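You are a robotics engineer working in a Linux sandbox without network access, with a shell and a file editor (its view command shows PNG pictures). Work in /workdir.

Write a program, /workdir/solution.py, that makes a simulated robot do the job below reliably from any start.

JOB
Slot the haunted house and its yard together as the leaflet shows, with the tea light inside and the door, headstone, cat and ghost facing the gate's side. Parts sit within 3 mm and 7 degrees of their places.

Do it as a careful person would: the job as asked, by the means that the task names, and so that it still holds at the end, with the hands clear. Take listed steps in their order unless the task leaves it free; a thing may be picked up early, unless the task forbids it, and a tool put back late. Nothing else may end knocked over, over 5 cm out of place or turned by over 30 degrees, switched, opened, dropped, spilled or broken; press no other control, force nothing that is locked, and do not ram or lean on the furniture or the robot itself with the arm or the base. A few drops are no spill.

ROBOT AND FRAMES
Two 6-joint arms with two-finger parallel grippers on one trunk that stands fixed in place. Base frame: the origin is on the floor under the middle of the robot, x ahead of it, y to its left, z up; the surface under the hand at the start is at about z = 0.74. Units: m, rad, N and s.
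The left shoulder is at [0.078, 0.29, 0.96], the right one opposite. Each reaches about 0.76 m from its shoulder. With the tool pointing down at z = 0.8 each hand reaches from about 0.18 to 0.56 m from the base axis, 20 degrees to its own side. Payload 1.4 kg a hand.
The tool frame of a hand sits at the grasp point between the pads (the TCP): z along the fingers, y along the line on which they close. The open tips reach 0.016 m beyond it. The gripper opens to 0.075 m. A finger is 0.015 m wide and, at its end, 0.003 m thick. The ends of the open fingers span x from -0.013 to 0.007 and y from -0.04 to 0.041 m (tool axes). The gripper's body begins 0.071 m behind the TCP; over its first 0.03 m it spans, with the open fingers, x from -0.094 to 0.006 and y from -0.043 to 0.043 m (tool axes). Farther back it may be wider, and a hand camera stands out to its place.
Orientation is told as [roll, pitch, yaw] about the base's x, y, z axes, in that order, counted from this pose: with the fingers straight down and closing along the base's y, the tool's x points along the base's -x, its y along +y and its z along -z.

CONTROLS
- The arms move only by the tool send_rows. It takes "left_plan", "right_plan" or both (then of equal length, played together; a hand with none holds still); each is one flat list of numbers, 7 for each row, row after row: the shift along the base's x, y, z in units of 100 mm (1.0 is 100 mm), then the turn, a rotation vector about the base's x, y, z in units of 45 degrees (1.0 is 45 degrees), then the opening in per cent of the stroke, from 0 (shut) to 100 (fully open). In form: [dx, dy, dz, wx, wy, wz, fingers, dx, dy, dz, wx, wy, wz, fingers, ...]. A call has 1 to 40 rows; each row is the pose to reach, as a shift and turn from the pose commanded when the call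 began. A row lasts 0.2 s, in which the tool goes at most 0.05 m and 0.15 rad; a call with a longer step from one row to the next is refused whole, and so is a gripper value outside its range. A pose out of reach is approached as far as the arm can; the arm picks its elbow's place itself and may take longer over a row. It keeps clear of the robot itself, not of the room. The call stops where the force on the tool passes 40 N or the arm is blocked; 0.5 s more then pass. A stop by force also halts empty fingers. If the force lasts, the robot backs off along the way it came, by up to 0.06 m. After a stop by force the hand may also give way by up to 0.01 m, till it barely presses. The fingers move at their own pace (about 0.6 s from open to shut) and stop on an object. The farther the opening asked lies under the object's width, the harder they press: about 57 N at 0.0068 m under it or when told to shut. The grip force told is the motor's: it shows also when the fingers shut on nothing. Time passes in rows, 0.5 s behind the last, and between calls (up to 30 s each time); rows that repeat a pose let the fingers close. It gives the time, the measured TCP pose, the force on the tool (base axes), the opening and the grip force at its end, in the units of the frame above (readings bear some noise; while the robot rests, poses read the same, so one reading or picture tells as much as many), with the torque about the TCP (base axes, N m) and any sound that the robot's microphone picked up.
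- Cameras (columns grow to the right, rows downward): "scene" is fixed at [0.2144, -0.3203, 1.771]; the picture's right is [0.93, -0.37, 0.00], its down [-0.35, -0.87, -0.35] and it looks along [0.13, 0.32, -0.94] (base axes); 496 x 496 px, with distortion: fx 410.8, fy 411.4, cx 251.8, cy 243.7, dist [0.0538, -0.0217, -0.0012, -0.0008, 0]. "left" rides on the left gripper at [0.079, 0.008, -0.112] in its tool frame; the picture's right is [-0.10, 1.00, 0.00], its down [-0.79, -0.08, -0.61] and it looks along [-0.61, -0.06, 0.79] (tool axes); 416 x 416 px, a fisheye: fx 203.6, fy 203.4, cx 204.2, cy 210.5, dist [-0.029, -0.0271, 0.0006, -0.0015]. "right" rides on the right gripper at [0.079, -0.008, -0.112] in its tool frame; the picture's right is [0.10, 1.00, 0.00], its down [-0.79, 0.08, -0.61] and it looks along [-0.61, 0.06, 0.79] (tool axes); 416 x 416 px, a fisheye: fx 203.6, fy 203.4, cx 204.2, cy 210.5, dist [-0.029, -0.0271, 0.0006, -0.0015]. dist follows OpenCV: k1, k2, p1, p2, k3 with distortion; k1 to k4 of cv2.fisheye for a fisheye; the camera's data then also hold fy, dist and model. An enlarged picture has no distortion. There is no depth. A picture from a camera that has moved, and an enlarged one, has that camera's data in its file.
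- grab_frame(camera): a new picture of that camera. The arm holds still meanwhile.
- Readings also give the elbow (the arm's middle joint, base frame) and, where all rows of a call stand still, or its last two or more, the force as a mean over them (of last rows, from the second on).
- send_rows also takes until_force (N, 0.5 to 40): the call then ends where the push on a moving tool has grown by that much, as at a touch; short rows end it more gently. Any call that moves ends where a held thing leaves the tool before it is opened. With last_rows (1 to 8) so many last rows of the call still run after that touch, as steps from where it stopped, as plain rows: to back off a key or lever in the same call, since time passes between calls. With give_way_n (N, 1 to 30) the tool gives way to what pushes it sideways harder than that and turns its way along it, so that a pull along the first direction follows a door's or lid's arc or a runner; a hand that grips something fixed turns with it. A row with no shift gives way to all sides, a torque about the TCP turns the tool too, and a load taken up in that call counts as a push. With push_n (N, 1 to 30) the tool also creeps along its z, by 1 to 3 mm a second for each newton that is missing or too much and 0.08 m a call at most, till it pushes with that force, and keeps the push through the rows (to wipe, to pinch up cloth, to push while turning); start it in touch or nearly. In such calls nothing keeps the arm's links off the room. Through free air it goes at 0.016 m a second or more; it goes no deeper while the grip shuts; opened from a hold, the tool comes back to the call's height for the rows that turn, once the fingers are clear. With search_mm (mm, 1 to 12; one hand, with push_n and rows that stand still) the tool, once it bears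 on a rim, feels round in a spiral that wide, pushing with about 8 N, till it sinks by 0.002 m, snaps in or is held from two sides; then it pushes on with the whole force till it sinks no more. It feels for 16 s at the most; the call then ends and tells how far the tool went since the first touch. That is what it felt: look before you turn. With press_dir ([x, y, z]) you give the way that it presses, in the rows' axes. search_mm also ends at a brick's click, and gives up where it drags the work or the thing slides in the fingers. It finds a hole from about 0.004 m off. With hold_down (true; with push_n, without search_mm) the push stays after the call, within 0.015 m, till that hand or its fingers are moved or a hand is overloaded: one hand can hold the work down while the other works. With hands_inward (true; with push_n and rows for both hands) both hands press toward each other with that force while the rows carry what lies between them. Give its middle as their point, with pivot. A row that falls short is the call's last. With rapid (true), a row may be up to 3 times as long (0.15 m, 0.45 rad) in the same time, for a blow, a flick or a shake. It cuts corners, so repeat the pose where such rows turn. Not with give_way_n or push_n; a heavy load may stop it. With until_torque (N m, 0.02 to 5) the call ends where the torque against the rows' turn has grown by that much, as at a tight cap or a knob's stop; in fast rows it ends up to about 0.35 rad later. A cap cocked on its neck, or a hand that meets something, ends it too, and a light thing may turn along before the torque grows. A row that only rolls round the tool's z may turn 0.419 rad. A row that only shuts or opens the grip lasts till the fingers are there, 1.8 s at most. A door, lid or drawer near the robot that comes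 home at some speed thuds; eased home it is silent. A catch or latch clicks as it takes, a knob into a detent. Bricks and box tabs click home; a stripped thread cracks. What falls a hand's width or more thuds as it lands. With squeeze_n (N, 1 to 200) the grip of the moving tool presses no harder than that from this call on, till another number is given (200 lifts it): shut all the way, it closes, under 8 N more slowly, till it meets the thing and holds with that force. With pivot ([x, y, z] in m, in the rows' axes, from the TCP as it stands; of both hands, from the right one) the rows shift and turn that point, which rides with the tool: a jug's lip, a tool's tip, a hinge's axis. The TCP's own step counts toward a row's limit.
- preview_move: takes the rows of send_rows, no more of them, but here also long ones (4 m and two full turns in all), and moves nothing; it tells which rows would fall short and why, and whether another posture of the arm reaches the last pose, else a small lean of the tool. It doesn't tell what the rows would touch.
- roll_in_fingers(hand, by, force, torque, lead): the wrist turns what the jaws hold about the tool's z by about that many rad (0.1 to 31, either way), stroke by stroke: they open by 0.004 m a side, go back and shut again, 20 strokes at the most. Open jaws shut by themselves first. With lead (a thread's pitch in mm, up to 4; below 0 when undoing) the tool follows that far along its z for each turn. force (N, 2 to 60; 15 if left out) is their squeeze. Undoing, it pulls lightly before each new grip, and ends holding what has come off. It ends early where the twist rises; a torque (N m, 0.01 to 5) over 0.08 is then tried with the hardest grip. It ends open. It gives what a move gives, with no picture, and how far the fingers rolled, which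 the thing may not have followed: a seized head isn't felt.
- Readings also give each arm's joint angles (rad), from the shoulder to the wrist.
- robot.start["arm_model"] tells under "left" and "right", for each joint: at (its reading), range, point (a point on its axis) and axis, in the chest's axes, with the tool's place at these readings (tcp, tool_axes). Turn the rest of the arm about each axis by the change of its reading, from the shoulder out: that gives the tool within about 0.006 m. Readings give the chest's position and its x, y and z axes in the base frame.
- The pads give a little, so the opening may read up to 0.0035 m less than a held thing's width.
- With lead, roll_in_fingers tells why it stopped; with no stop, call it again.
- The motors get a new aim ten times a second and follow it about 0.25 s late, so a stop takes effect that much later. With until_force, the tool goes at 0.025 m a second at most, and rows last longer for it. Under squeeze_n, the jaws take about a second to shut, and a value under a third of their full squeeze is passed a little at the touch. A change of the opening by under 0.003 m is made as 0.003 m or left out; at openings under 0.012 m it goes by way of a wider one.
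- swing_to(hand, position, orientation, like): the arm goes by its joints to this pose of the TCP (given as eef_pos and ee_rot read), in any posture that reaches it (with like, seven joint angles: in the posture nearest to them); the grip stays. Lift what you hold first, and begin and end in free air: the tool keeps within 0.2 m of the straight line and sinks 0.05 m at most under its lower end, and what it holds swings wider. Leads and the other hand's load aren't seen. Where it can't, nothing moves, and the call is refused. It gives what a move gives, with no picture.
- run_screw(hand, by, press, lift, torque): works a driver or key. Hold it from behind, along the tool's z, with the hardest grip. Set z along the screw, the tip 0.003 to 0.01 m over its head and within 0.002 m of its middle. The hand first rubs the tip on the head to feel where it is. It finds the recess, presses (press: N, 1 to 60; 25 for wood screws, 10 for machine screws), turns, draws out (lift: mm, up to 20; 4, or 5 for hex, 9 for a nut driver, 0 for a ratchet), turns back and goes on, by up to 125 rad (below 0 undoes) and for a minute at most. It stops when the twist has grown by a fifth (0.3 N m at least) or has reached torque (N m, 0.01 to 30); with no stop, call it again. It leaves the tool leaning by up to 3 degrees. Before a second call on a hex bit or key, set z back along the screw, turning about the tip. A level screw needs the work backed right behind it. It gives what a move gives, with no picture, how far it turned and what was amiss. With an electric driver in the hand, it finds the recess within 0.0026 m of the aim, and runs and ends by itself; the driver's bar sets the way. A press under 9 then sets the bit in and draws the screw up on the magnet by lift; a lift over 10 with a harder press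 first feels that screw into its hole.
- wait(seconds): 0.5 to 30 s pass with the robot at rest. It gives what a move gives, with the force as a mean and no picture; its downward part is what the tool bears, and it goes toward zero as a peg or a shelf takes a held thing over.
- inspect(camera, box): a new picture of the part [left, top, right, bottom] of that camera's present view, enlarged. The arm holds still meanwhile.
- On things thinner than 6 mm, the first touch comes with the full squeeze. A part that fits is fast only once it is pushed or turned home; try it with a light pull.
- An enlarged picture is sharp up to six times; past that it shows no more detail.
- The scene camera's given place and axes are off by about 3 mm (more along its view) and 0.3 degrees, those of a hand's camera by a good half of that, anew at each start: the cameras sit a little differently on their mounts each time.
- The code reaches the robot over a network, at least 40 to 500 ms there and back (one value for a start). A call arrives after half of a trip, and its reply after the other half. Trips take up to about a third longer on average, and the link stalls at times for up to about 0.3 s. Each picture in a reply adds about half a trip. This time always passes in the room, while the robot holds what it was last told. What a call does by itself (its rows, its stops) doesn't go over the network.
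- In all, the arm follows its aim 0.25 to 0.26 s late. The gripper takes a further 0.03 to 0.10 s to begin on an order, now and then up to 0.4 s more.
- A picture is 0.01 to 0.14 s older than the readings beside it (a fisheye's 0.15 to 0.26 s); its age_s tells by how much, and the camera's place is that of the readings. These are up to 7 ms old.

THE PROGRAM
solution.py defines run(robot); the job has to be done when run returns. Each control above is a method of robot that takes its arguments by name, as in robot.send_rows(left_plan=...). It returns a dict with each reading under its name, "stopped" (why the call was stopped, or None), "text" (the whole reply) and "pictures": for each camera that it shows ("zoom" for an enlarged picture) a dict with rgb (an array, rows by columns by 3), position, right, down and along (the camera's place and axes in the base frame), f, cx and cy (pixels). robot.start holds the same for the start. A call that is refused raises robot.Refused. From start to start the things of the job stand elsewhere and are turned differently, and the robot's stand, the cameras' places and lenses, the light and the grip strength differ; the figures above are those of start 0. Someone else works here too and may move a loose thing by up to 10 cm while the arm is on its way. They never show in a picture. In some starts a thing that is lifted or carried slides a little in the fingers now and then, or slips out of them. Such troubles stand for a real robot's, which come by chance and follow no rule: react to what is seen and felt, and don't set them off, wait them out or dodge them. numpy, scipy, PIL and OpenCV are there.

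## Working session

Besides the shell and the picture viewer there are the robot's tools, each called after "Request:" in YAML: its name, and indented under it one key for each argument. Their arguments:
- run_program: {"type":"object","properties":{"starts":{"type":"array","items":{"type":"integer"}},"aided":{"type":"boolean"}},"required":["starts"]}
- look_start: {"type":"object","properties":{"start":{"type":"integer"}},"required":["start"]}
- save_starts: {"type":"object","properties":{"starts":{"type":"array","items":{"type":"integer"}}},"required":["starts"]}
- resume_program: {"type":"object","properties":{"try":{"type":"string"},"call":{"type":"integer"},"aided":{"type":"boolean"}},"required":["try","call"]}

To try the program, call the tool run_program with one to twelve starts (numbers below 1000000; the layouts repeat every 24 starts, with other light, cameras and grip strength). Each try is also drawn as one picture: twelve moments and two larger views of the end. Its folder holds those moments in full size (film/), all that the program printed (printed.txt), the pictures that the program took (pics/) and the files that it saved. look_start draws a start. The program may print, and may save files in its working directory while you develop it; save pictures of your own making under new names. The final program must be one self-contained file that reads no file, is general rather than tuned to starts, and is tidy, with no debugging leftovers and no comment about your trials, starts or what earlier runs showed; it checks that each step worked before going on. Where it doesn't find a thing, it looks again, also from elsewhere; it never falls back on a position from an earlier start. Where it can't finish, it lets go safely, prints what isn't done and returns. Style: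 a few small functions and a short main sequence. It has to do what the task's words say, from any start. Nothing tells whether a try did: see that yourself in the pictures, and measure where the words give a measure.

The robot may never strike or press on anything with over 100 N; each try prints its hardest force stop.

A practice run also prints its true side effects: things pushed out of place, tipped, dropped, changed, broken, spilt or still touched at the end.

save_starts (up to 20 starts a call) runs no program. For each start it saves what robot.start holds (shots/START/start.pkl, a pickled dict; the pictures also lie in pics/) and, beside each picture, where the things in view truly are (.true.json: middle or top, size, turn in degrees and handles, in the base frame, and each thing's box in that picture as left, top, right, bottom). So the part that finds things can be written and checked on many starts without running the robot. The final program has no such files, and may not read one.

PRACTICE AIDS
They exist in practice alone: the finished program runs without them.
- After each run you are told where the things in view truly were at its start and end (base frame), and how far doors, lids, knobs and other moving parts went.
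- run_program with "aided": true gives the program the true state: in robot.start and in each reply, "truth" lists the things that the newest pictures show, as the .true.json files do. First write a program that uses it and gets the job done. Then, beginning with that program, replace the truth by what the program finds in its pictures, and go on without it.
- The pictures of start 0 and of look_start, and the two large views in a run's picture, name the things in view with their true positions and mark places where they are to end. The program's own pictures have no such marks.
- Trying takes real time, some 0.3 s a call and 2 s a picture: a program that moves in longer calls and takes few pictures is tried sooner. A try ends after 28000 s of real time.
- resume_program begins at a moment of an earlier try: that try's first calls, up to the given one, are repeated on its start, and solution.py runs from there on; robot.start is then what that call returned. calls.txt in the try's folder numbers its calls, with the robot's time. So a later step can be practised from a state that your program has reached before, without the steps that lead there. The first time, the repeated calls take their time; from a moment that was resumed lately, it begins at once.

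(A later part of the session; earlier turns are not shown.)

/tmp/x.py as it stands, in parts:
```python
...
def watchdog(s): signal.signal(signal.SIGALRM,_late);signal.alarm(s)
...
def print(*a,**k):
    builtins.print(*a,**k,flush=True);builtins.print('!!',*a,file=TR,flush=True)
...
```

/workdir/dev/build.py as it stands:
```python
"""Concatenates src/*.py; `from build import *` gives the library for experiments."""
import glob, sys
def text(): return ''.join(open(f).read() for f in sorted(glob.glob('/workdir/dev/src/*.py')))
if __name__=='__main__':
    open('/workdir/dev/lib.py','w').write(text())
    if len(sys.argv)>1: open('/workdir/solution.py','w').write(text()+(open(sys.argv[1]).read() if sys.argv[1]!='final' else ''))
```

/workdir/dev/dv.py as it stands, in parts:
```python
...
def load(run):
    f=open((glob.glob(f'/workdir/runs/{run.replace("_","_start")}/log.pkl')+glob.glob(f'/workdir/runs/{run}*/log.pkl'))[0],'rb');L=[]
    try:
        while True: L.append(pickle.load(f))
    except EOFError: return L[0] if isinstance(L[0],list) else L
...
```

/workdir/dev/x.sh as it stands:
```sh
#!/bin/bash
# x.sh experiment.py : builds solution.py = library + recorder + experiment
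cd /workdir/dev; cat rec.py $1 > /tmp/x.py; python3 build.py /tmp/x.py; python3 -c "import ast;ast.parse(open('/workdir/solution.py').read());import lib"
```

View /workdir/dev/a.png

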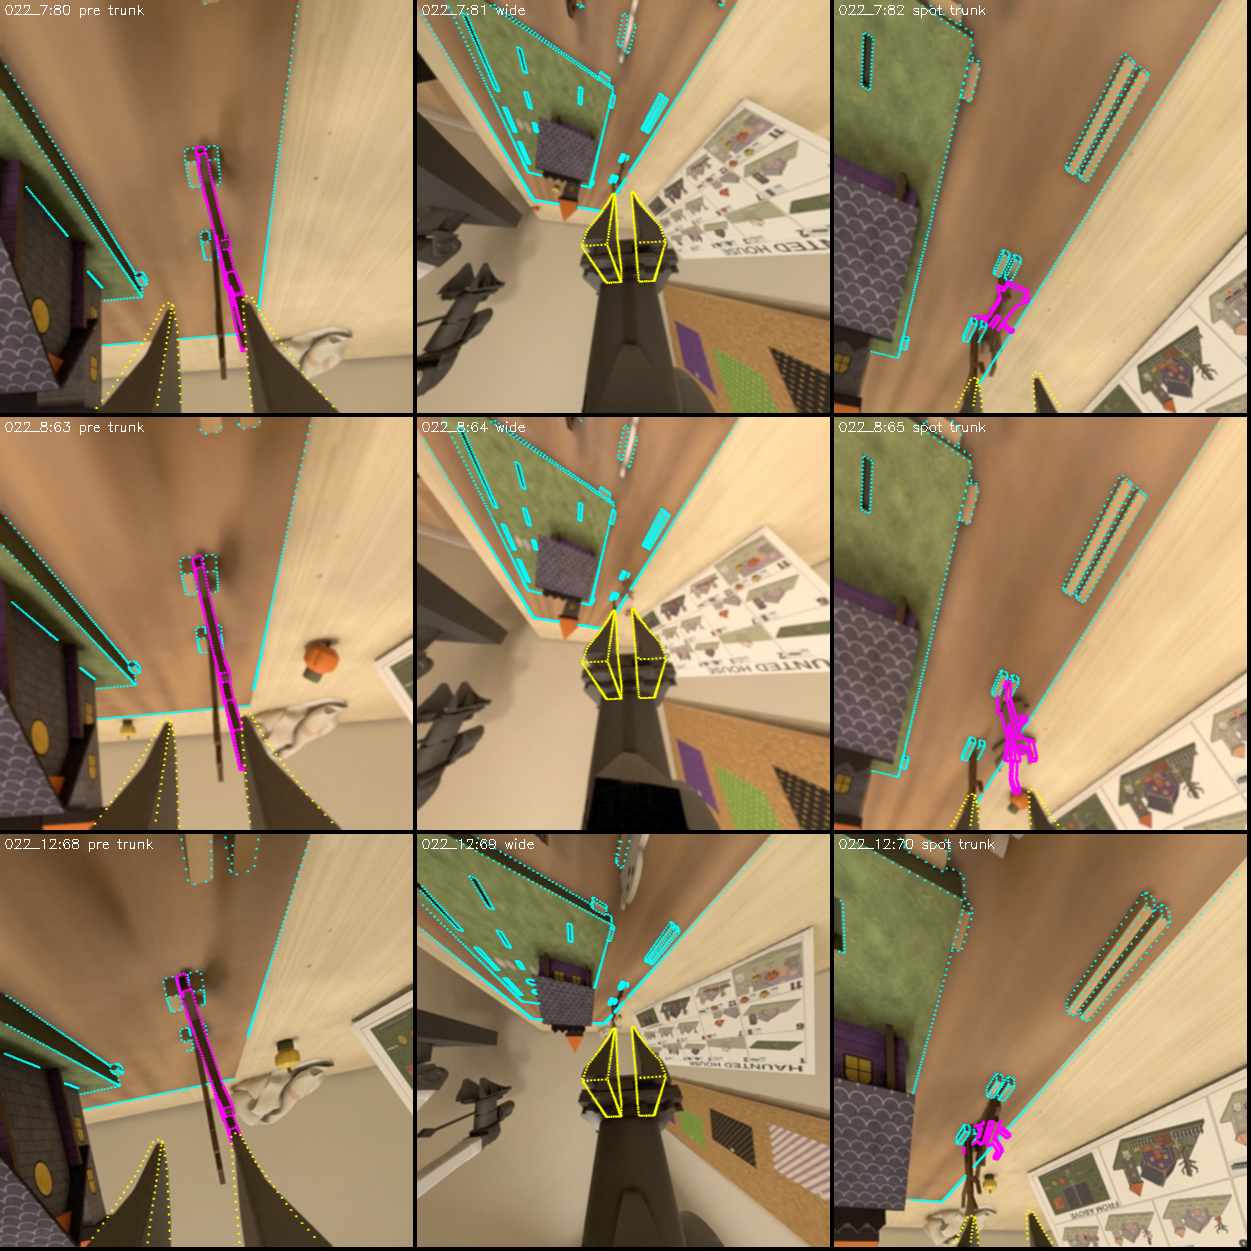

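```bash
cd /workdir/dev; grep -A5 "MOVE  part=roof\|MOVE  part=spire" ../runs/022_start5/trace.txt | cut -c1-170 | head -16; sed -n 98,106p ../runs/022_start5/calls.txt | cut -c1-220; echo; grep -A22 "MOVE  part=roof" ../runs/022_start2/trace.txt | cut -c1-150 | head -50; echo; grep -A14 "MOVE  part=yellow" ../runs/022_start1/trace.txt | cut -c1-150 | head -16; grep "orange" ../runs/022_start8/trace.txt | cut -c1-120|head -20; python3 m.py 022_5:28 29 022_2:68 69 70 71
```

```text
 379 c214 MOVE  part=roof arm=right cost=1.2 z=0.6,0,-0.8 at=-7,0,72 w=5 to=38,10,59
 380 c216 pre     0.5  -0.2   0.1  -0.0  -0.0  -0.2 #52 cam 0.95 1.0 found=0.9
 383 c220 grip   34.7  -2.6  68.6  -3.3 -19.9   2.8 width=0
!! roof: the fingers missed the roof
 386 c224 wide  #53 cam 0.91 0.5
 387 c225 spot  #54 part=roof score=0.77 at=207,-238,35
 387 c225 MOVE  part=roof arm=right cost=1.1 z=0.6,0,-0.8 at=-7,0,72 w=5 to=38,10,59
 389 c227 pre     0.8  -0.5   0.3   0.0   0.0  -0.1 #55 cam 0.92 0.2 found=0.89
 392 c231 grip   35.2  -5.2  70.0  -3.4 -20.0   2.5 width=0
!! roof: the fingers missed the roof
 395 c235 wide  #56 cam 0.91 0.8
 396 c236 spot  #57 part=roof score=0.77 at=209,-238,33
 396 c236 MOVE  part=roof arm=right cost=1.2 z=0.6,0,-0.8 at=-7,0,72 w=5 to=38,10,59
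 398 c238 pre     0.8  -0.0   0.3  -0.0   0.0  -0.1 #58 cam 0.94 0.2 found=0.89
 400 c242 grip   34.9  -5.9  69.8  -3.5 -19.9   2.2 width=0
!! roof: the fingers missed the roof
98 298.0 s send_rows
99 299.2 s send_rows
100 299.3 s inspect
101 302.9 s send_rows
102 302.9 s inspect
103 307.1 s send_rows
104 309.3 s send_rows
105 319.0 s send_rows
106 320.1 s send_rows

 433 c249 MOVE  part=roof arm=right cost=1.2 z=0.8,0,-0.6 at=-8,0,71 w=5 to=38,10,59
 435 c251 pre     0.1   1.0  -0.8   0.1  -0.1   0.5 #52 cam 0.77 2.1 found=0.56
 439 c255 grip   -0.6   0.4   1.0  -0.0  -0.0  -0.1 width=3
 440 c256 lift   -3.8   0.2 -10.2   0.2   1.2  -0.2 width=3
 441 c257 lift   -1.8  -0.1   3.8   0.2   0.5   0.1 width=3
 447 c259 hold   -0.9   1.8   0.5  -0.2  -0.1   0.6 #53 cam 0.93 1.5 found=0.81 width=0.0033
 447 c259 lower  -1.1   1.1  23.3   0.1   0.4   0.2
 449 c261 hold   -0.9   1.7   0.5  -0.2  -0.1   0.5 #54 cam 0.91 0.7 found=0.82 width=0.0033
 449 c261 lower  -1.2  -0.3  19.2  -0.3   0.2  -0.0
 454 c263 hold   -0.7   1.6   0.4  -0.1   0.1   0.4 #55 cam 0.87 1.5 found=0.8 width=0.0033
 454 c263 lower   7.7   2.8  18.7   0.9  -2.0  -0.4
 460 c266 hold   -0.7   1.4   0.4  -0.1   0.1   0.3 #56 cam 0.88 1.3 found=0.79 width=0.0033
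 460 c266 end    10.5   3.2  18.7   1.1  -2.6  -0.6
!! roof: there is no free way
!! roof: there is no free way
!! roof: there is no free way
!! roof: there is no free way
 484 c273 overview #57
 485 c274 spot  #58 part=roof score=0.67 at=108,-20,36
 491 c278 wide  #59 cam 0.71 2.2
 492 c279 spot  #60 part=roof score=0.52 at=70,-29,49
 493 c280 spot  #61 part=roof score=0.53 at=50,128,36
 494 c281 spot  #62 part=roof score=0.14688823 at=226,334,36
--
 496 c284 MOVE  part=roof arm=left cost=2.4 z=0.6,0,-0.8 at=-7,0,72 w=5 to=38,10,59
 504 c290 pre    -2.1  -2.4  -0.2   0.1  -0.1  -0.9 #66 cam 0.81 0.7 found=0.064
!! roof: the roof is not where it was
 507 c292 wide  #67 cam 0.82 1.6
 507 c293 spot  #68 part=roof score=0.20739922 at=82,102,50
 509 c294 spot  #69 part=roof score=0.32 at=96,-134,36
 510 c295 spot  #70 part=roof score=0.3 at=158,-132,36
 510 c296 spot  #71 part=roof score=0.018869383 at=210,370,36
 511 c297 spot  #72 part=roof score=0.35 at=44,-100,36
 512 c298 spot  #73 part=roof score=0.34 at=128,-188,36
 514 c300 wide  #74 cam 0.69 0.4
 515 c301 spot  #75 part=roof score=0.31606668 at=82,102,50
 516 c302 spot  #76 part=roof score=0.005525118 at=154,396,36
 516 c303 spot  #77 part=roof score=0.313096 at=42,64,36
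 517 c304 spot  #78 part=roof score=0.4943966 at=44,-60,36
 518 c305 spot  #79 part=roof score=0.0018017805 at=202,356,36
 518 c306 spot  #80 part=roof score=0 at=150,458,36
!! roof: the roof is not where it seemed to be
 522 c310 overview #81
 524 c311 spot  #82 part=roof score=0.7 at=108,-20,36
 530 c315 wide  #83 cam 0.71 0.3
 531 c316 spot  #84 part=roof score=0.5881514 at=70,-28,49
 532 c317 spot  #85 part=roof score=0.56 at=52,126,36
--
 535 c321 MOVE  part=roof arm=left cost=1.3 z=0.5,0,-0.9 at=-5,0,74 w=5 to=38,10,59
 544 c327 pre     1.2   4.7  -0.2   9.0  -2.9   2.3 #90 cam 0.79 0.2 found=0.15

 630 c408 MOVE  part=yellow pumpkin arm=right cost=1.5 z=-0.5,0,-0.9 at=5,0,26 w=24 to=-38,-66,5
 633 c410 pre    -1.7   1.3   0.0  -0.0  -0.0  -0.0 #109 cam 0.98 0.8 found=0.62
 635 c412 pre    -0.4  -0.3   0.0  -0.0  -0.0  -0.0 #110 cam 0.98 0.7 found=0.68
 638 c414 grip    0.5   0.4   0.0  -0.1   0.1   0.4 width=23
 638 c415 lift    0.1   0.2  -2.2  -0.1   0.4   0.0 width=23
!! yellow pumpkin: there is no free way
!! yellow pumpkin: there is no free way
 648 c417 slid?  -0.6   1.1  -1.4  -1.5  -3.1   0.2 found=0.57
 648 c417 hold   -0.3   1.1  -0.2  -1.6  -0.4  -0.4 #111 cam 0.93 0.2 found=0.5 width=0.023
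 648 c417 lower   0.4   0.9  16.3   1.4  -0.5  -0.4
 650 c420 slid?  -0.7   1.2  -0.9  -1.6  -2.9   0.2 found=0.57
 650 c420 hold   -0.3   1.2  -0.1  -1.7  -0.4  -0.4 #112 cam 0.90 0.5 found=0.58 width=0.023
 650 c420 end    -0.1  -0.4   0.2   0.1  -0.2   0.0
 652 c422 MOVE  part=yellow pumpkin arm=right cost=3.5 z=-0.5,0,-0.9 at=5,0,26 w=24 to=-38,-66,5
 654 c424 pre     0.4   0.2  -0.0   0.0   0.0  -0.0 #113 cam 0.98 0.1 found=0.6
 655 c426 pre    -0.4  -0.2  -0.0  -0.0   0.0  -0.0 #114 cam 0.98 0.3 found=0.58
  15 c12 spot  #5 part=orange pumpkin score=0.69 at=244,-112,14
  62 c33 spot  #8 part=orange pumpkin score=0.58 at=249,-126,7
  65 c34 spot  #9 part=orange pumpkin score=0.61 at=240,-124,14
!! GIVE UP orange pumpkin
```

```bash
cd /workdir/dev; python3 - <<'E'
from dv import *
for n in sorted(glob.glob('../runs/022_start5/state*.pkl'),key=lambda f:int(f.split('state')[1][:-4]))[3:7]:
    s=pickle.load(open(n,'rb'));a=s['arms'][1]
    print(n[-8:],'aim',a['aim'],'sent',a['sent'],'read',a['read'])
E
python3 m.py 022_5:28r 29r 29 022_2:54 55 56
```

```text
te97.pkl aim [ 0.726  0.954  1.051  1.059  1.577 -1.85 ] sent [ 0.728  0.951  1.044  1.059  1.577 -1.85 ] read [ 0.728  0.958  1.046  1.056  1.576 -1.849]
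e104.pkl aim [0.554 1.08  1.108 0.02  1.844 0.285] sent [0.554 1.08  1.106 0.018 1.844 0.287] read [ 0.554  1.03   1.08  -0.028  1.841  0.275]
e128.pkl aim [-1.2   -0.35   2.     1.49   1.571  0.   ] sent [-1.2   -0.35   1.998  1.488  1.571  0.001] read [-1.014 -0.508  1.732  1.518  1.598  0.123]
e149.pkl aim [-1.2   -0.35   2.     1.49   1.571  0.   ] sent [-1.2   -0.35   1.998  1.488  1.571  0.001] read [-1.014 -0.508  1.732  1.518  1.598  0.123]
```

View /workdir/dev/a.png

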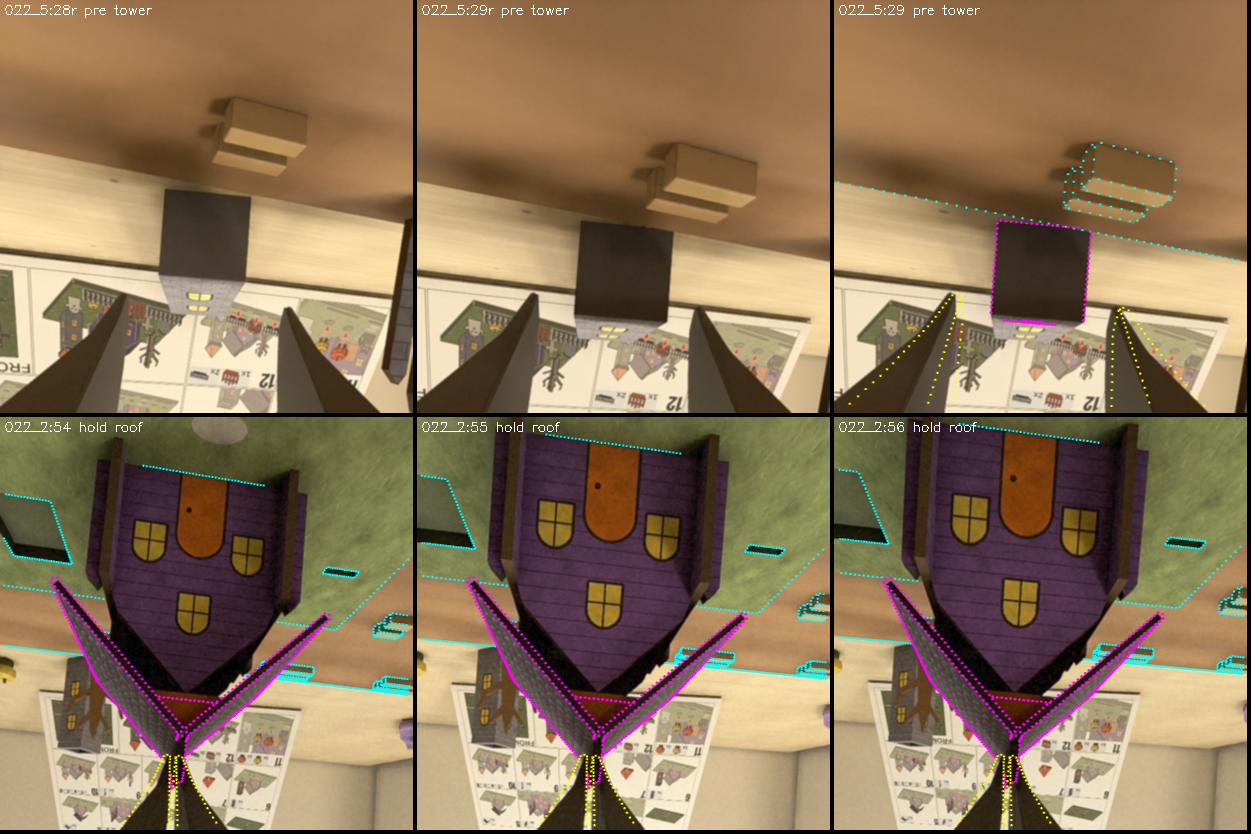

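```bash
cd /workdir/dev; cat > e2.py <<'E'
def _run(robot):
    print(robot.start['text'][:900])
watchdog(300)
E
./x.sh e2.py; grep -A50 "MOVE  part=yellow" ../runs/022_start12/trace.txt | cut -c1-130 | head -36; grep -A44 "MOVE  part=door" ../runs/022_start2/trace.txt | cut -c1-130
```

```text
 813 c530 MOVE  part=yellow pumpkin arm=right cost=2.5 z=0.6,0,-0.8 at=-6,0,25 w=24 to=-38,-66,5
 815 c532 pre    -0.6  -0.8   0.1  -0.1  -0.0  -0.0 #150 cam 1.00 0.9 found=0.7
 816 c534 pre     0.2  -0.8   0.0  -0.0   0.0  -0.0 #151 cam 1.00 0.1 found=0.73
 818 c536 grip    0.2  -0.1  -2.1   0.1  -0.1   0.2 width=23
 819 c537 lift   -4.4  -1.5 -14.4  -0.1   1.4  -0.2 width=23
 820 c538 lift   -2.4  -2.2  -0.9  -0.2   0.5   0.0 width=23
 827 c541 slid?   0.2  -0.8   2.0   0.9  12.4   1.4 found=0.53
 827 c541 hold   -0.9  -0.7  -0.0   0.6  -0.2   0.6 #152 cam 0.86 1.6 found=0.4 width=0.023
 829 c543 slid?   0.4  -0.9   1.7   1.1  12.3   1.3 found=0.5
 829 c543 hold   -1.0  -1.0   0.1   1.2  -0.3   0.3 #153 cam 0.86 0.6 found=0.5 width=0.023
 829 c543 hover  -0.4  -0.7   0.7  -0.1  -0.5  -0.1 way=-1,0,0 side=-0,-1,0 tilt=-0,-11,0
 832 c544 stage  -0.4  -0.5   7.0  -0.1 -10.6  -0.1 s=h8.0 l1.0 d2.5 o1.0
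 835 c545 stage   2.1  -1.8   6.8   0.3 -10.6   0.5 s=h8.0 l1.0 d2.5 o1.5
 837 c546 stage   2.3  -1.3   7.1   0.4 -10.6   0.6 s=h8.0 l1.0 d2.5 o2.0
 839 c547 stage   5.2  -0.9   7.1   0.5  -9.9   0.4 s=h8.0 l1.0 d2.5 o2.5
 842 c548 stage   6.7  -1.4   7.3   0.4  -9.5   0.3 s=h7.1 l1.0 d2.5 o2.5
 843 c549 stage   2.6   0.0  10.1  -0.2  -9.9  -0.0 s=h15.0 l1.0
 847 c551 slid?  -2.9  -0.6   3.5   0.9   1.2   0.1 found=0.54
 847 c551 hold   -1.2  -1.0  -0.1   1.5  -0.4  -0.3 #154 cam 0.85 1.3 found=0.51 width=0.023
 847 c551 hover   3.1   0.9  -1.4   0.2  -0.8   0.4 way=1,-0,0 side=0,1,0 tilt=0,7,0
 850 c552 stage  -2.6  -2.8   7.8  -0.5   7.8  -0.4 s=h8.0 l1.0 d2.5 o1.0
 852 c553 stage   0.4  -1.1   7.7   0.1   7.0  -0.2 s=h8.0 l1.0 d2.5 o1.5
 854 c554 stage   1.7  -0.7   8.1   0.1   6.5  -0.3 s=h8.0 l1.0 d2.5 o2.0
 857 c555 stage  16.8  -2.6   8.3  -0.2   3.4  -0.3 s=h8.0 l1.0 d2.5 o2.5
 859 c556 stage  -1.5  -3.8  10.4  -0.6   7.9  -0.3 s=h15.0 l1.0
 863 c558 slid?  -2.8  -0.7   2.1   0.7  -2.9   0.6 found=0.47
 863 c558 hold   -1.2  -1.0   0.1   1.1  -0.7   0.5 #155 cam 0.92 0.2 found=0.46 width=0.023
 863 c558 hover  -0.9  -1.2   0.2   0.3   0.9  -0.5 way=-1,0,0 side=-0,-1,0 tilt=-0,-11,0
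 865 c559 stage  -1.4   0.7   7.6  -0.4 -10.7  -0.4 s=h8.0 l1.0 d2.5 o1.0
 867 c560 stage   1.7   0.2   7.7  -0.0 -10.4   0.1 s=h8.0 l1.0 d2.5 o1.5
 869 c561 stage   3.6   0.3   7.5   0.1 -10.4   0.1 s=h8.0 l1.0 d2.5 o2.0
 872 c562 stage   7.9   0.5   7.4  -0.1  -9.1  -0.0 s=h8.0 l1.0 d2.5 o2.5
 873 c563 stage   4.7   2.4   9.2  -0.3  -9.4  -0.2 s=h15.0 l1.0
 877 c565 slid?  -1.7  -0.6   3.7   0.7   7.7   1.6 found=0.52
 877 c565 hold   -0.7  -1.1  -0.3   1.2   0.6   0.5 #156 cam 0.82 1.0 found=0.53 width=0.023
 877 c565 hover  -1.3   1.3   0.5  -1.4   0.1   0.4 way=1,-0,0 side=0,1,0 tilt=0,7,0
 202 c107 MOVE  part=door wall arm=left cost=6 z=0,-0.5,-0.9 at=0,4,106 w=4 to=8,10,4
 207 c110 pre    -0.5   0.1   0.1   0.0   8.3   0.0 #25 cam 0.72 0.4 found=0.87
 211 c114 grip   -0.6  -0.0   0.4  -0.1  -0.2   0.0 width=7
 213 c115 lift  -10.2  -0.0 -22.4   0.1   3.5   0.2 width=4
 215 c116 lift   -2.2  -0.0  -0.5   0.1   0.5  -0.0 width=4
 220 c119 hold   -0.7  -0.2  -0.0   0.1  -0.1  -0.0 #26 cam 0.95 1.8 found=0.88 width=0.003
 222 c121 hold   -0.7  -0.1  -0.0   0.0  -0.1  -0.1 #27 cam 0.96 0.3 found=0.87 width=0.003
 222 c121 hover   0.4   0.2  -0.3  -0.1  -0.2   0.1 way=-1,0,0 side=0,1,0 tilt=-4,-10,0
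 224 c122 stage   6.2  -2.1   6.3  -3.6  -8.8   0.2 s=h9.0 s4.0 l1.0 d2.5 o1.0
 226 c123 stage   9.3   6.6   5.0  -3.1  -8.6   0.1 s=h6.3 l1.0 d2.5 o1.5 a2.0
 229 c124 stage   8.8   4.7   6.6   0.7   1.4   0.1 s=h5.0 d3.5
 232 c125 stage   3.0   2.1   5.6   0.1   0.4  -0.3 s=h4.6 d4.0
 234 c126 stage   0.7   3.6   5.3   0.5   0.1  -0.4 s=h3.6 d5.0
 237 c127 stage   1.2   5.3   4.7   0.7  -0.2  -0.2 s=h3.3 d6.0
 238 c128 stage   1.0   3.1   5.9   0.2  -0.1   0.1 s=h4.7 d0.5
 239 c129 hold   -0.1  -0.0  -0.3  -0.0   0.2  -0.1 #28 cam 0.96 0.8 found=0.88 width=0.003
 239 c129 end    -0.0   4.2   6.2   0.5  -0.3   0.1
 240 c130 stage   0.3   1.6  15.0   0.0   0.1   0.0 s=h16.0
 243 c132 hold   -0.1  -0.1  -0.5  -0.0   0.4  -0.1 #29 cam 0.96 0.6 found=0.9 width=0.003
 243 c132 hover  -0.7  -0.5  -0.1   0.1   0.2  -0.0 way=-1,0,0 side=0,-1,0 tilt=4,-10,0
 245 c133 stage   4.9  -4.8   6.1   4.4  -9.2  -0.2 s=h9.0 s4.0 l1.0 d2.5 o1.0
 248 c134 stage  20.3  16.2   5.8   1.4  -7.1  -1.9 s=h6.1 l1.0 d2.5 o1.5 a2.0
 250 c135 stage  15.2   8.5   7.0  -1.2   2.1  -0.9 s=h5.8 d3.5
 253 c136 stage   2.9   3.7   6.3  -0.6   0.3  -0.6 s=h5.0 d4.0
 256 c137 stage  -4.9   3.0   6.2  -0.6  -1.1  -0.7 s=h4.3 d5.0
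 259 c138 stage  -6.2   3.7   5.7  -0.8  -1.2  -1.0 s=h4.2 d6.0
 260 c139 stage  -5.7   3.9   7.3  -0.9  -1.2  -0.8 s=h5.7 d0.5
 261 c140 hold    0.0   0.0  -0.1  -0.1   0.0  -0.1 #30 cam 0.96 1.4 found=0.9 width=0.003
 261 c140 end     5.5  -5.4   6.6  -1.3  -1.3  -1.0
 262 c141 stage   0.7  -0.8  15.0  -0.1   0.3  -0.1 s=h16.0
 264 c143 hold    0.1  -0.0  -0.2  -0.0   0.1  -0.0 #31 cam 0.94 2.4 found=0.93 width=0.003
 264 c143 hover  -0.2  -2.0   2.3   0.1  -0.3  -0.6 way=1,0,0 side=0,1,0 tilt=-3,7,0
 267 c144 stage  10.7  -4.4   5.8  -2.8   5.0  -0.5 s=h9.0 s4.0 l1.0 d2.5 o1.0
 270 c145 stage  11.8  13.6   5.0  -1.1   4.7   0.0 s=h5.8 l1.0 d2.5 o1.5 a2.0
 273 c146 stage   7.8   8.8   7.0   0.8  -1.4   0.2 s=h5.0 d3.5
 275 c147 stage   4.7   1.7   5.8  -0.1  -0.9   0.1 s=h5.0 d4.0
 279 c148 stage   4.0  -2.1   4.8  -0.6  -0.8  -0.5 s=h3.8 d5.0
 282 c149 stage   3.7  -3.1   4.7  -0.7  -0.9  -1.0 s=h2.8 d6.0
 283 c150 stage   3.0  -4.8   5.7  -0.9  -0.6  -0.4 s=h4.7 d0.5
 283 c151 hold   -0.1   0.0  -0.1  -0.1   0.0  -0.0 #32 cam 0.96 0.3 found=0.89 width=0.003
 283 c151 end     2.7  -5.0   6.4  -1.0  -0.7  -0.4
 285 c152 stage  -0.6   0.3  10.2   0.1   0.0  -0.2 s=h16.0
 287 c154 hold   -0.0   0.0  -0.1  -0.1   0.1  -0.1 #33 cam 0.98 0.7 found=0.93 width=0.003
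 287 c154 hover  -0.6   0.1  -1.6   0.2   0.1   0.2 way=1,0,0 side=0,-1,0 tilt=2,4,0
 290 c155 stage   1.0  -7.1   3.1   2.6   4.5  -0.0 s=h9.0 s4.0 l1.0 d2.5 o1.0
```

Request:
resume_program:
  try: "022_start5"
  call: 105

```text
start 5: the program ran to its end; ended at 319 s after 0 calls; force stops 1, the hardest at 40 N; side effects: none; picture: runs/023_start5/film.png
truly, at the start (base frame, m): door wall middle [0.618, 0.253, 0.802], turned -90.0 degrees; stone gable wall middle [0.618, 0.115, 0.802], turned -90.0 degrees; window wall middle [0.55, 0.253, 0.777], turned -90.0 degrees; window wall middle [0.492, 0.253, 0.777], turned -90.0 degrees; gabled roof middle [0.646, -0.252, 0.784], turned -101.0 degrees; square tower middle [0.716, 0.019, 0.758], turned 13.0 degrees; tower spire middle [0.486, -0.226, 0.779], turned -54.0 degrees; battery tea light middle [0.47, -0.3, 0.767], turned -90.0 degrees; tree trunk middle [0.603, 0.005, 0.798], turned -90.0 degrees; tree top middle [0.6, -0.08, 0.8], turned -90.0 degrees; picket fence middle [0.43, 0.253, 0.768], turned -90.0 degrees; picket fence middle [0.382, 0.253, 0.768], turned -90.0 degrees; yard gate middle [0.335, 0.253, 0.775], turned -90.0 degrees; round headstone middle [0.35, 0.163, 0.77], turned -90.0 degrees; grave cross middle [0.41, 0.163, 0.773], turned -90.0 degrees; little ghost middle [0.53, 0.163, 0.773], turned -90.0 degrees
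truly, at the end (base frame, m): door wall middle [0.622, 0.253, 0.802], turned -90.0 degrees; stone gable wall middle [0.622, 0.115, 0.802], turned -90.0 degrees; window wall middle [0.55, 0.253, 0.777], turned -90.0 degrees; window wall middle [0.492, 0.253, 0.777], turned -90.0 degrees; gabled roof middle [0.646, -0.252, 0.784], turned -101.0 degrees; square tower middle [0.717, 0.019, 0.758], turned 13.0 degrees; tower spire middle [0.486, -0.226, 0.779], turned -54.0 degrees; battery tea light middle [0.478, -0.005, 0.771], turned 121.0 degrees; tree trunk middle [0.357, -0.093, 0.802], turned -90.0 degrees; tree top middle [0.361, 0.074, 0.804], turned -90.0 degrees; picket fence middle [0.43, 0.253, 0.768], turned -90.0 degrees; picket fence middle [0.382, 0.253, 0.768], turned -90.0 degrees; yard gate middle [0.335, 0.253, 0.775], turned -90.0 degrees; round headstone middle [0.35, 0.163, 0.77], turned -90.0 degrees; grave cross middle [0.41, 0.163, 0.773], turned -90.0 degrees; little ghost middle [0.53, 0.163, 0.773], turned -90.0 degrees
clock: 319.0
left_eef_pos: [0.1085, 0.4277, 1.0074]
left_ee_rot: [0.003, -0.011, 1.192]
left_force: [-0.8, -1.2, -1.1]
left_moment: [0.01, -0.01, -0.02]
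left_grip_width: 0.0749
left_grasp_force: 0.1
left_joint angles: [-1.201, -0.351, 0.0, 2.002, 1.48, 1.574, -0.01]
left_elbow: [0.0339, 0.2342, 1.2079]
right_eef_pos: [0.1665, -0.4508, 1.0945]
right_ee_rot: [0.016, -0.424, -1.077]
right_force: [2.4, -0.8, 2.7]
right_moment: [-0.03, 0.01, 0.02]
right_grip_width: 0.0582
right_grasp_force: 0.0
right_joint angles: [-0.948, -0.428, 0.0, 1.691, 1.456, 1.609, 0.117]
right_elbow: [0.0081, -0.2269, 1.2001]
right joints allow a turn about the tool's z of: [2.094, -2.443]
chest position: [-0.0001, -0.0001, 0.9601]
chest axes: [[1.0, 0.0, 0.0], [0.0, 1.0, 0.0], [0.0, 0.0, 1.0]]
stops so far: 1, the hardest at 40 N
real 123s cpu 1s
```

```bash
cd /workdir/dev; python3 m.py 022_2:26 28 33 022_12:151 152 153 154 155 156; grep -A40 "MOVE  part=right window" ../runs/022_start12/trace.txt | cut -c1-110 | head -34
```

```text
 226 c107 MOVE  part=right window wall arm=left cost=2.9 z=0,-0.5,-0.9 at=0,0,66 w=4 to=38,-28,13
 229 c109 pre     0.3   0.1   0.0  -0.0  -0.2   0.1 #32 cam 0.87 1.6 found=0.93
 233 c113 grip    1.7   1.4   1.0   0.0  -0.4   0.2 width=3
 234 c114 lift   -0.9   2.0  -6.1   0.3   0.4   0.4 width=3
 239 c117 slid?  -4.0   0.4   6.0  -0.4  -8.2  -0.3 found=0.83
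 239 c117 hold    0.0   0.0   0.0   0.0   0.0   0.0 #33 cam 0.93 3.2 found=0.83 width=0.0026
 243 c119 hold   -0.0  -0.2   0.2   0.2  -0.0  -0.2 #34 cam 0.94 1.4 found=0.77 width=0.0026
 243 c119 hover  -0.5  -0.5  -2.4  -0.3  -0.2   0.1 way=1,-0,0 side=0,1,0 tilt=-0,-8,0
 246 c120 stage  -3.8  -0.5  24.4   0.2  -6.6  -0.2 s=h31.0 b2.5 l1.0
 247 c121 stage  -3.2  -0.5  23.6  -0.1  -7.3  -0.2 s=h29.0 b2.5 l1.0 d1.5
 248 c122 stage  -2.6  -1.0  21.3   0.0  -7.5  -0.1 s=h23.6 b2.5 l1.0 d1.5 o0.4
 249 c123 stage   1.2  -0.1  20.5   0.1  -8.2   0.2 s=h21.3 b2.5 l1.0 d1.5 o0.8
 251 c124 stage   5.3  -0.8  19.5  -0.0  -8.9   0.4 s=h20.5 b2.5 l1.0 d1.5 o1.2
 252 c125 stage   5.7  -0.2  23.4  -0.1  -4.1   0.4 s=h19.5 b2.5 l0.3 d1.5 o0.8
 253 c126 stage   4.8  -0.7  24.4  -0.0  -3.3   0.4 s=h23.4 b2.5 l0.3 d1.5 o0.4
 255 c127 stage   2.2  -0.7  24.8   0.1  -2.9   0.4 s=h24.4 b2.5 l0.3 d1.5 o0.0
 256 c128 stage  -0.6  -1.3  25.4  -0.1  -2.7   0.1 s=h24.8 b2.5 l0.3 d1.5 o-0.4
 258 c129 stage  -3.9  -1.5  26.1   0.3  -1.9   0.1 s=h25.4 b2.5 l0.3 d1.5 o-0.8
 259 c130 stage  -2.2  -0.9  26.0   0.1  -2.3  -0.0 s=h26.1 b2.5 l0.3 d1.5 o-0.4
 260 c131 stage  -2.0  -0.7  26.6   0.2  -2.4   0.0 s=h26.0 b2.5 l0.3 d1.5 o0.0
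 261 c132 stage   1.1  -0.3  25.7   0.3  -2.8   0.4 s=h26.6 b2.5 l0.3 d1.5 o0.4
 263 c133 stage   3.6   0.1  24.8  -0.1  -3.2   0.3 s=h25.7 b2.5 l0.3 d1.5 o0.8
 264 c134 stage   1.6  -0.5  25.1   0.1  -2.9   0.2 s=h24.8 b2.5 l0.3 d1.5 o0.4
 266 c135 stage   1.4  -1.6  25.6   0.0  -3.1   0.2 s=h25.1 b2.5 l0.3 d1.5 o0.0
 267 c136 stage  -0.0  -1.1  25.9   0.0  -2.7   0.2 s=h25.6 b2.5 l0.3 d1.5 o-0.4
 268 c137 stage  -1.6  -0.6  25.7   0.0  -2.5   0.1 s=h25.9 b2.5 l0.3 d1.5 o-0.8
 269 c138 stage  -6.1  -1.4  26.7   0.2  -1.7  -0.0 s=h25.7 b2.5 l0.3 d1.5 o-1.2
 271 c139 stage  -5.5  -0.6  26.6   0.2  -1.8  -0.2 s=h26.7 b2.5 l0.3 d1.5 o-0.8
 272 c140 stage  -2.0  -0.1  26.2   0.2  -2.2   0.0 s=h26.6 b2.5 l0.3 d1.5 o-0.4
 274 c141 stage  -2.5  -0.6  26.0   0.3  -2.3  -0.1 s=h26.2 b2.5 l0.3 d1.5 o0.0
 275 c142 stage   1.9  -0.2  25.9  -0.1  -3.0   0.3 s=h26.0 b2.5 l0.3 d1.5 o0.4
 277 c143 stage   1.9  -1.0  25.8   0.1  -2.9   0.2 s=h25.9 b2.5 l0.3 d1.5 o0.8
 278 c144 stage   0.8  -0.3  28.1   0.1  -0.5  -0.3 s=h25.8 d1.5
 281 c145 stage   1.6  -0.8  27.9  -0.0  -0.1  -0.2 s=h26.1 d4.0
```

View /workdir/dev/a.png

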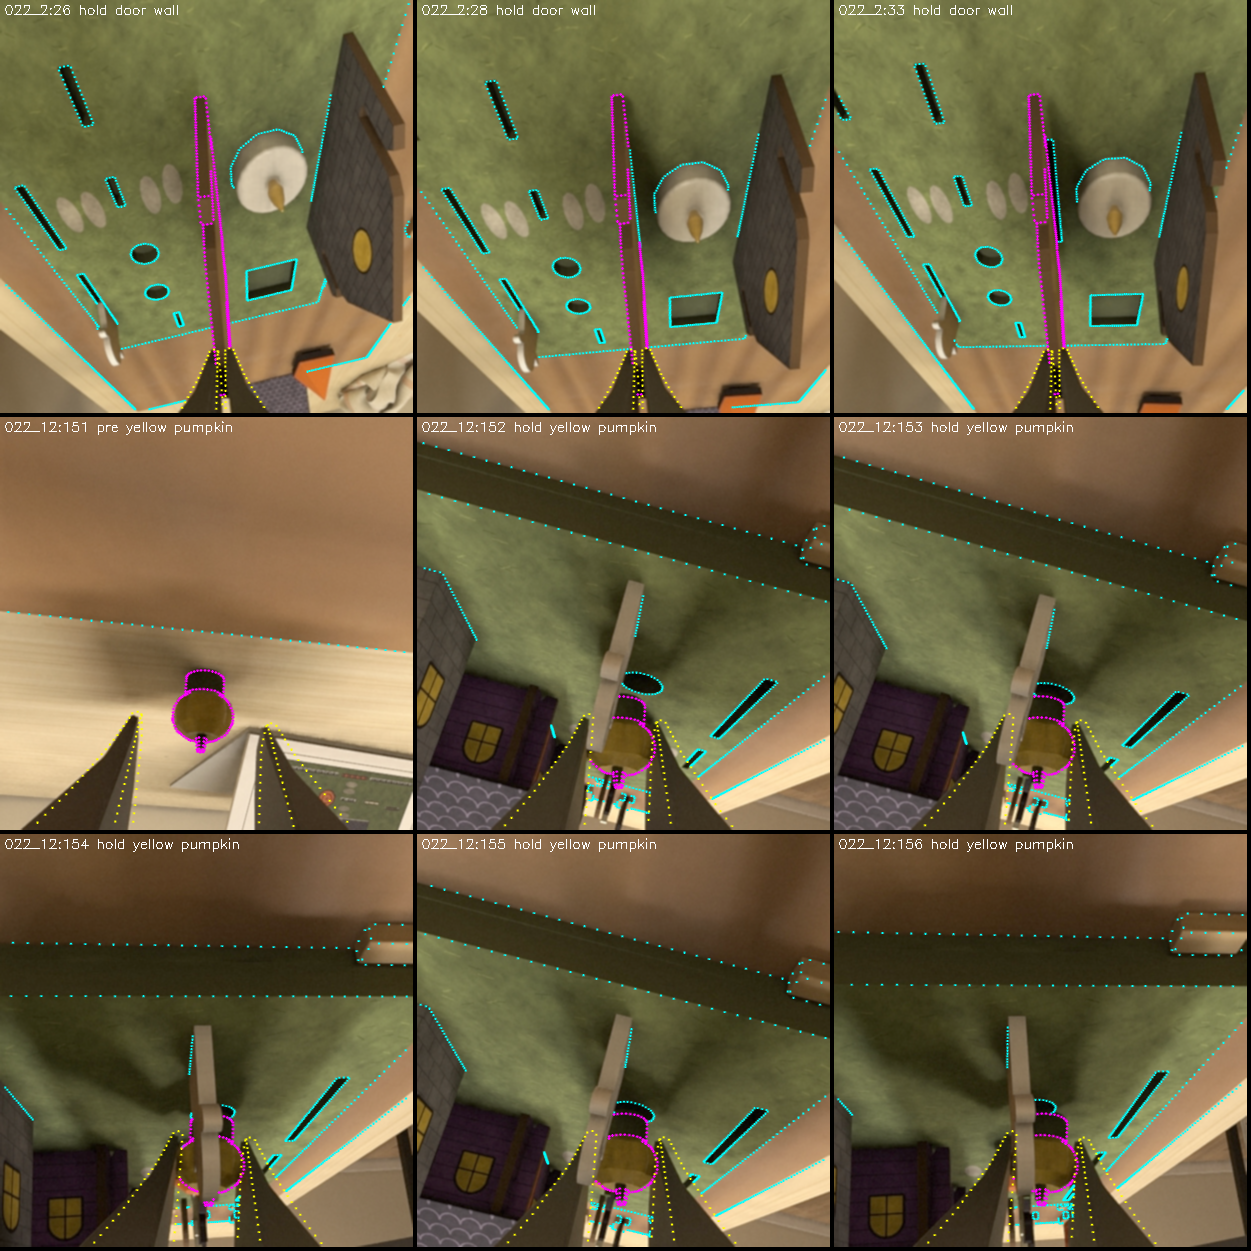

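```bash
cd /workdir/dev; grep -A70 "MOVE  part=right window" ../runs/022_start12/trace.txt | cut -c1-110 | sed -n '35,66p' | grep -v "stage.*o[0-9-]"; python3 m.py 022_12:32 33r 33 34 35 36;  grep -h "slid?" -A1 ../runs/022_start*/trace.txt | awk '/slid/{s=$0;split($NF,a,"=");f=a[2]} /hold/{if($4==0&&$5==0&&$6==0)print s}'
```

```text
 283 c146 stage   1.1  -1.7  26.6  -0.4  -0.3  -0.2 s=h25.9 d5.0
 286 c147 stage   1.8  -1.5  26.5  -0.2  -0.2  -0.4 s=h24.6 d6.0
 288 c148 stage   1.3  -0.9  27.9  -0.1  -0.3   0.1 s=h26.5 d0.5
 288 c149 slid?   2.9   0.6  -3.4   0.0   8.2   0.3 found=0.8
 288 c149 hold    0.0   0.0   0.0   0.0   0.0   0.0 #35 cam 0.93 1.0 found=0.8 width=0.0026
 288 c149 end    -1.7   0.3  30.7   0.2   7.8  -0.2
 290 c150 stage   1.3  -0.0  70.5   0.2   0.4   0.1 s=h69.0
 292 c152 hold    0.1  -0.2   0.0   0.3   0.1  -0.1 #36 cam 0.94 0.9 found=0.73 width=0.0026
 292 c152 hover   2.0   1.8  -0.9  -0.1   0.3   0.1 way=1,-0,0 side=0,1,0 tilt=-0,-8,0
 295 c153 stage  -3.9  -0.5  25.5   0.5  -7.1   0.1 s=h31.0 b2.5 l1.0
 296 c154 stage  -4.6   0.7  24.2   0.4  -7.3  -0.2 s=h29.0 b2.5 l1.0 d1.5
 310 c164 stage  -1.5   1.3  20.8   0.3  -0.1   0.0 s=h19.0 d1.5
 313 c165 stage  -1.6   0.2   6.5   0.4   0.7  -0.3 s=h18.8 d4.0
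 316 c166 stage  -1.4   0.4  -2.5   0.2   0.6  -0.1 s=h4.5 d4.0
 317 c167 stage  -0.8  -0.6  -1.9  -0.1   0.1  -0.2 s=h-2.5 d0.5
 318 c168 hold    0.2  -0.2  -0.0   0.2   0.1  -0.0 #37 cam 0.96 1.4 found=0.93 width=0.0026
 318 c168 end    -0.4   0.4  -1.2   0.0   0.2  -0.3
 320 c171 after  -0.0   0.2  -0.7  -0.1  -0.0  -0.3 #38 cam 0.96 0.4 found=0.94
 323 c171 MOVE  part=left window wall arm=left cost=2.3 z=0,-0.4,-0.9 at=0,0,66 w=4 to=38,48,13
 327 c174 pre    -0.3   0.1  -0.0  -0.0   0.3   0.0 #39 cam 0.90 0.5 found=0.9
 330 c178 grip   -0.9   0.3  -0.2   0.0   0.3   0.1 width=3
 331 c179 lift   -1.1   0.4  -4.0   0.0   0.8  -0.1 width=3
 335 c181 hold    0.4   0.9   0.0  -0.2   0.3  -0.1 #40 cam 0.93 1.5 found=0.75 width=0.0026
 151 c89 slid?   2.5   2.5   8.4  -0.3  -0.0   0.2 found=0.93
 239 c117 slid?  -4.0   0.4   6.0  -0.4  -8.2  -0.3 found=0.83
 288 c149 slid?   2.9   0.6  -3.4   0.0   8.2   0.3 found=0.8
 942 c579 slid?   0.2   0.0  -1.0   0.1  -0.6  -0.0 found=0.71
1078 c660 slid?   3.9   0.6  -6.3  -0.7   8.8   0.2 found=0.62
1094 c667 slid?  -2.8   0.5   3.8  -0.0  -8.2   0.5 found=0.63
 194 c74 slid?   1.9   0.8  -3.7   0.1  -2.8   0.4 found=0.72
 685 c444 slid?  -7.5  -0.5   3.8   0.4  -9.5  -0.0 found=0.72
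 687 c446 slid? -10.5  -0.4   3.6   0.3 -11.6  -0.1 found=0.65
 589 c390 slid?   0.8   0.6  -5.0   0.4  -2.3   0.2 found=0.67
```

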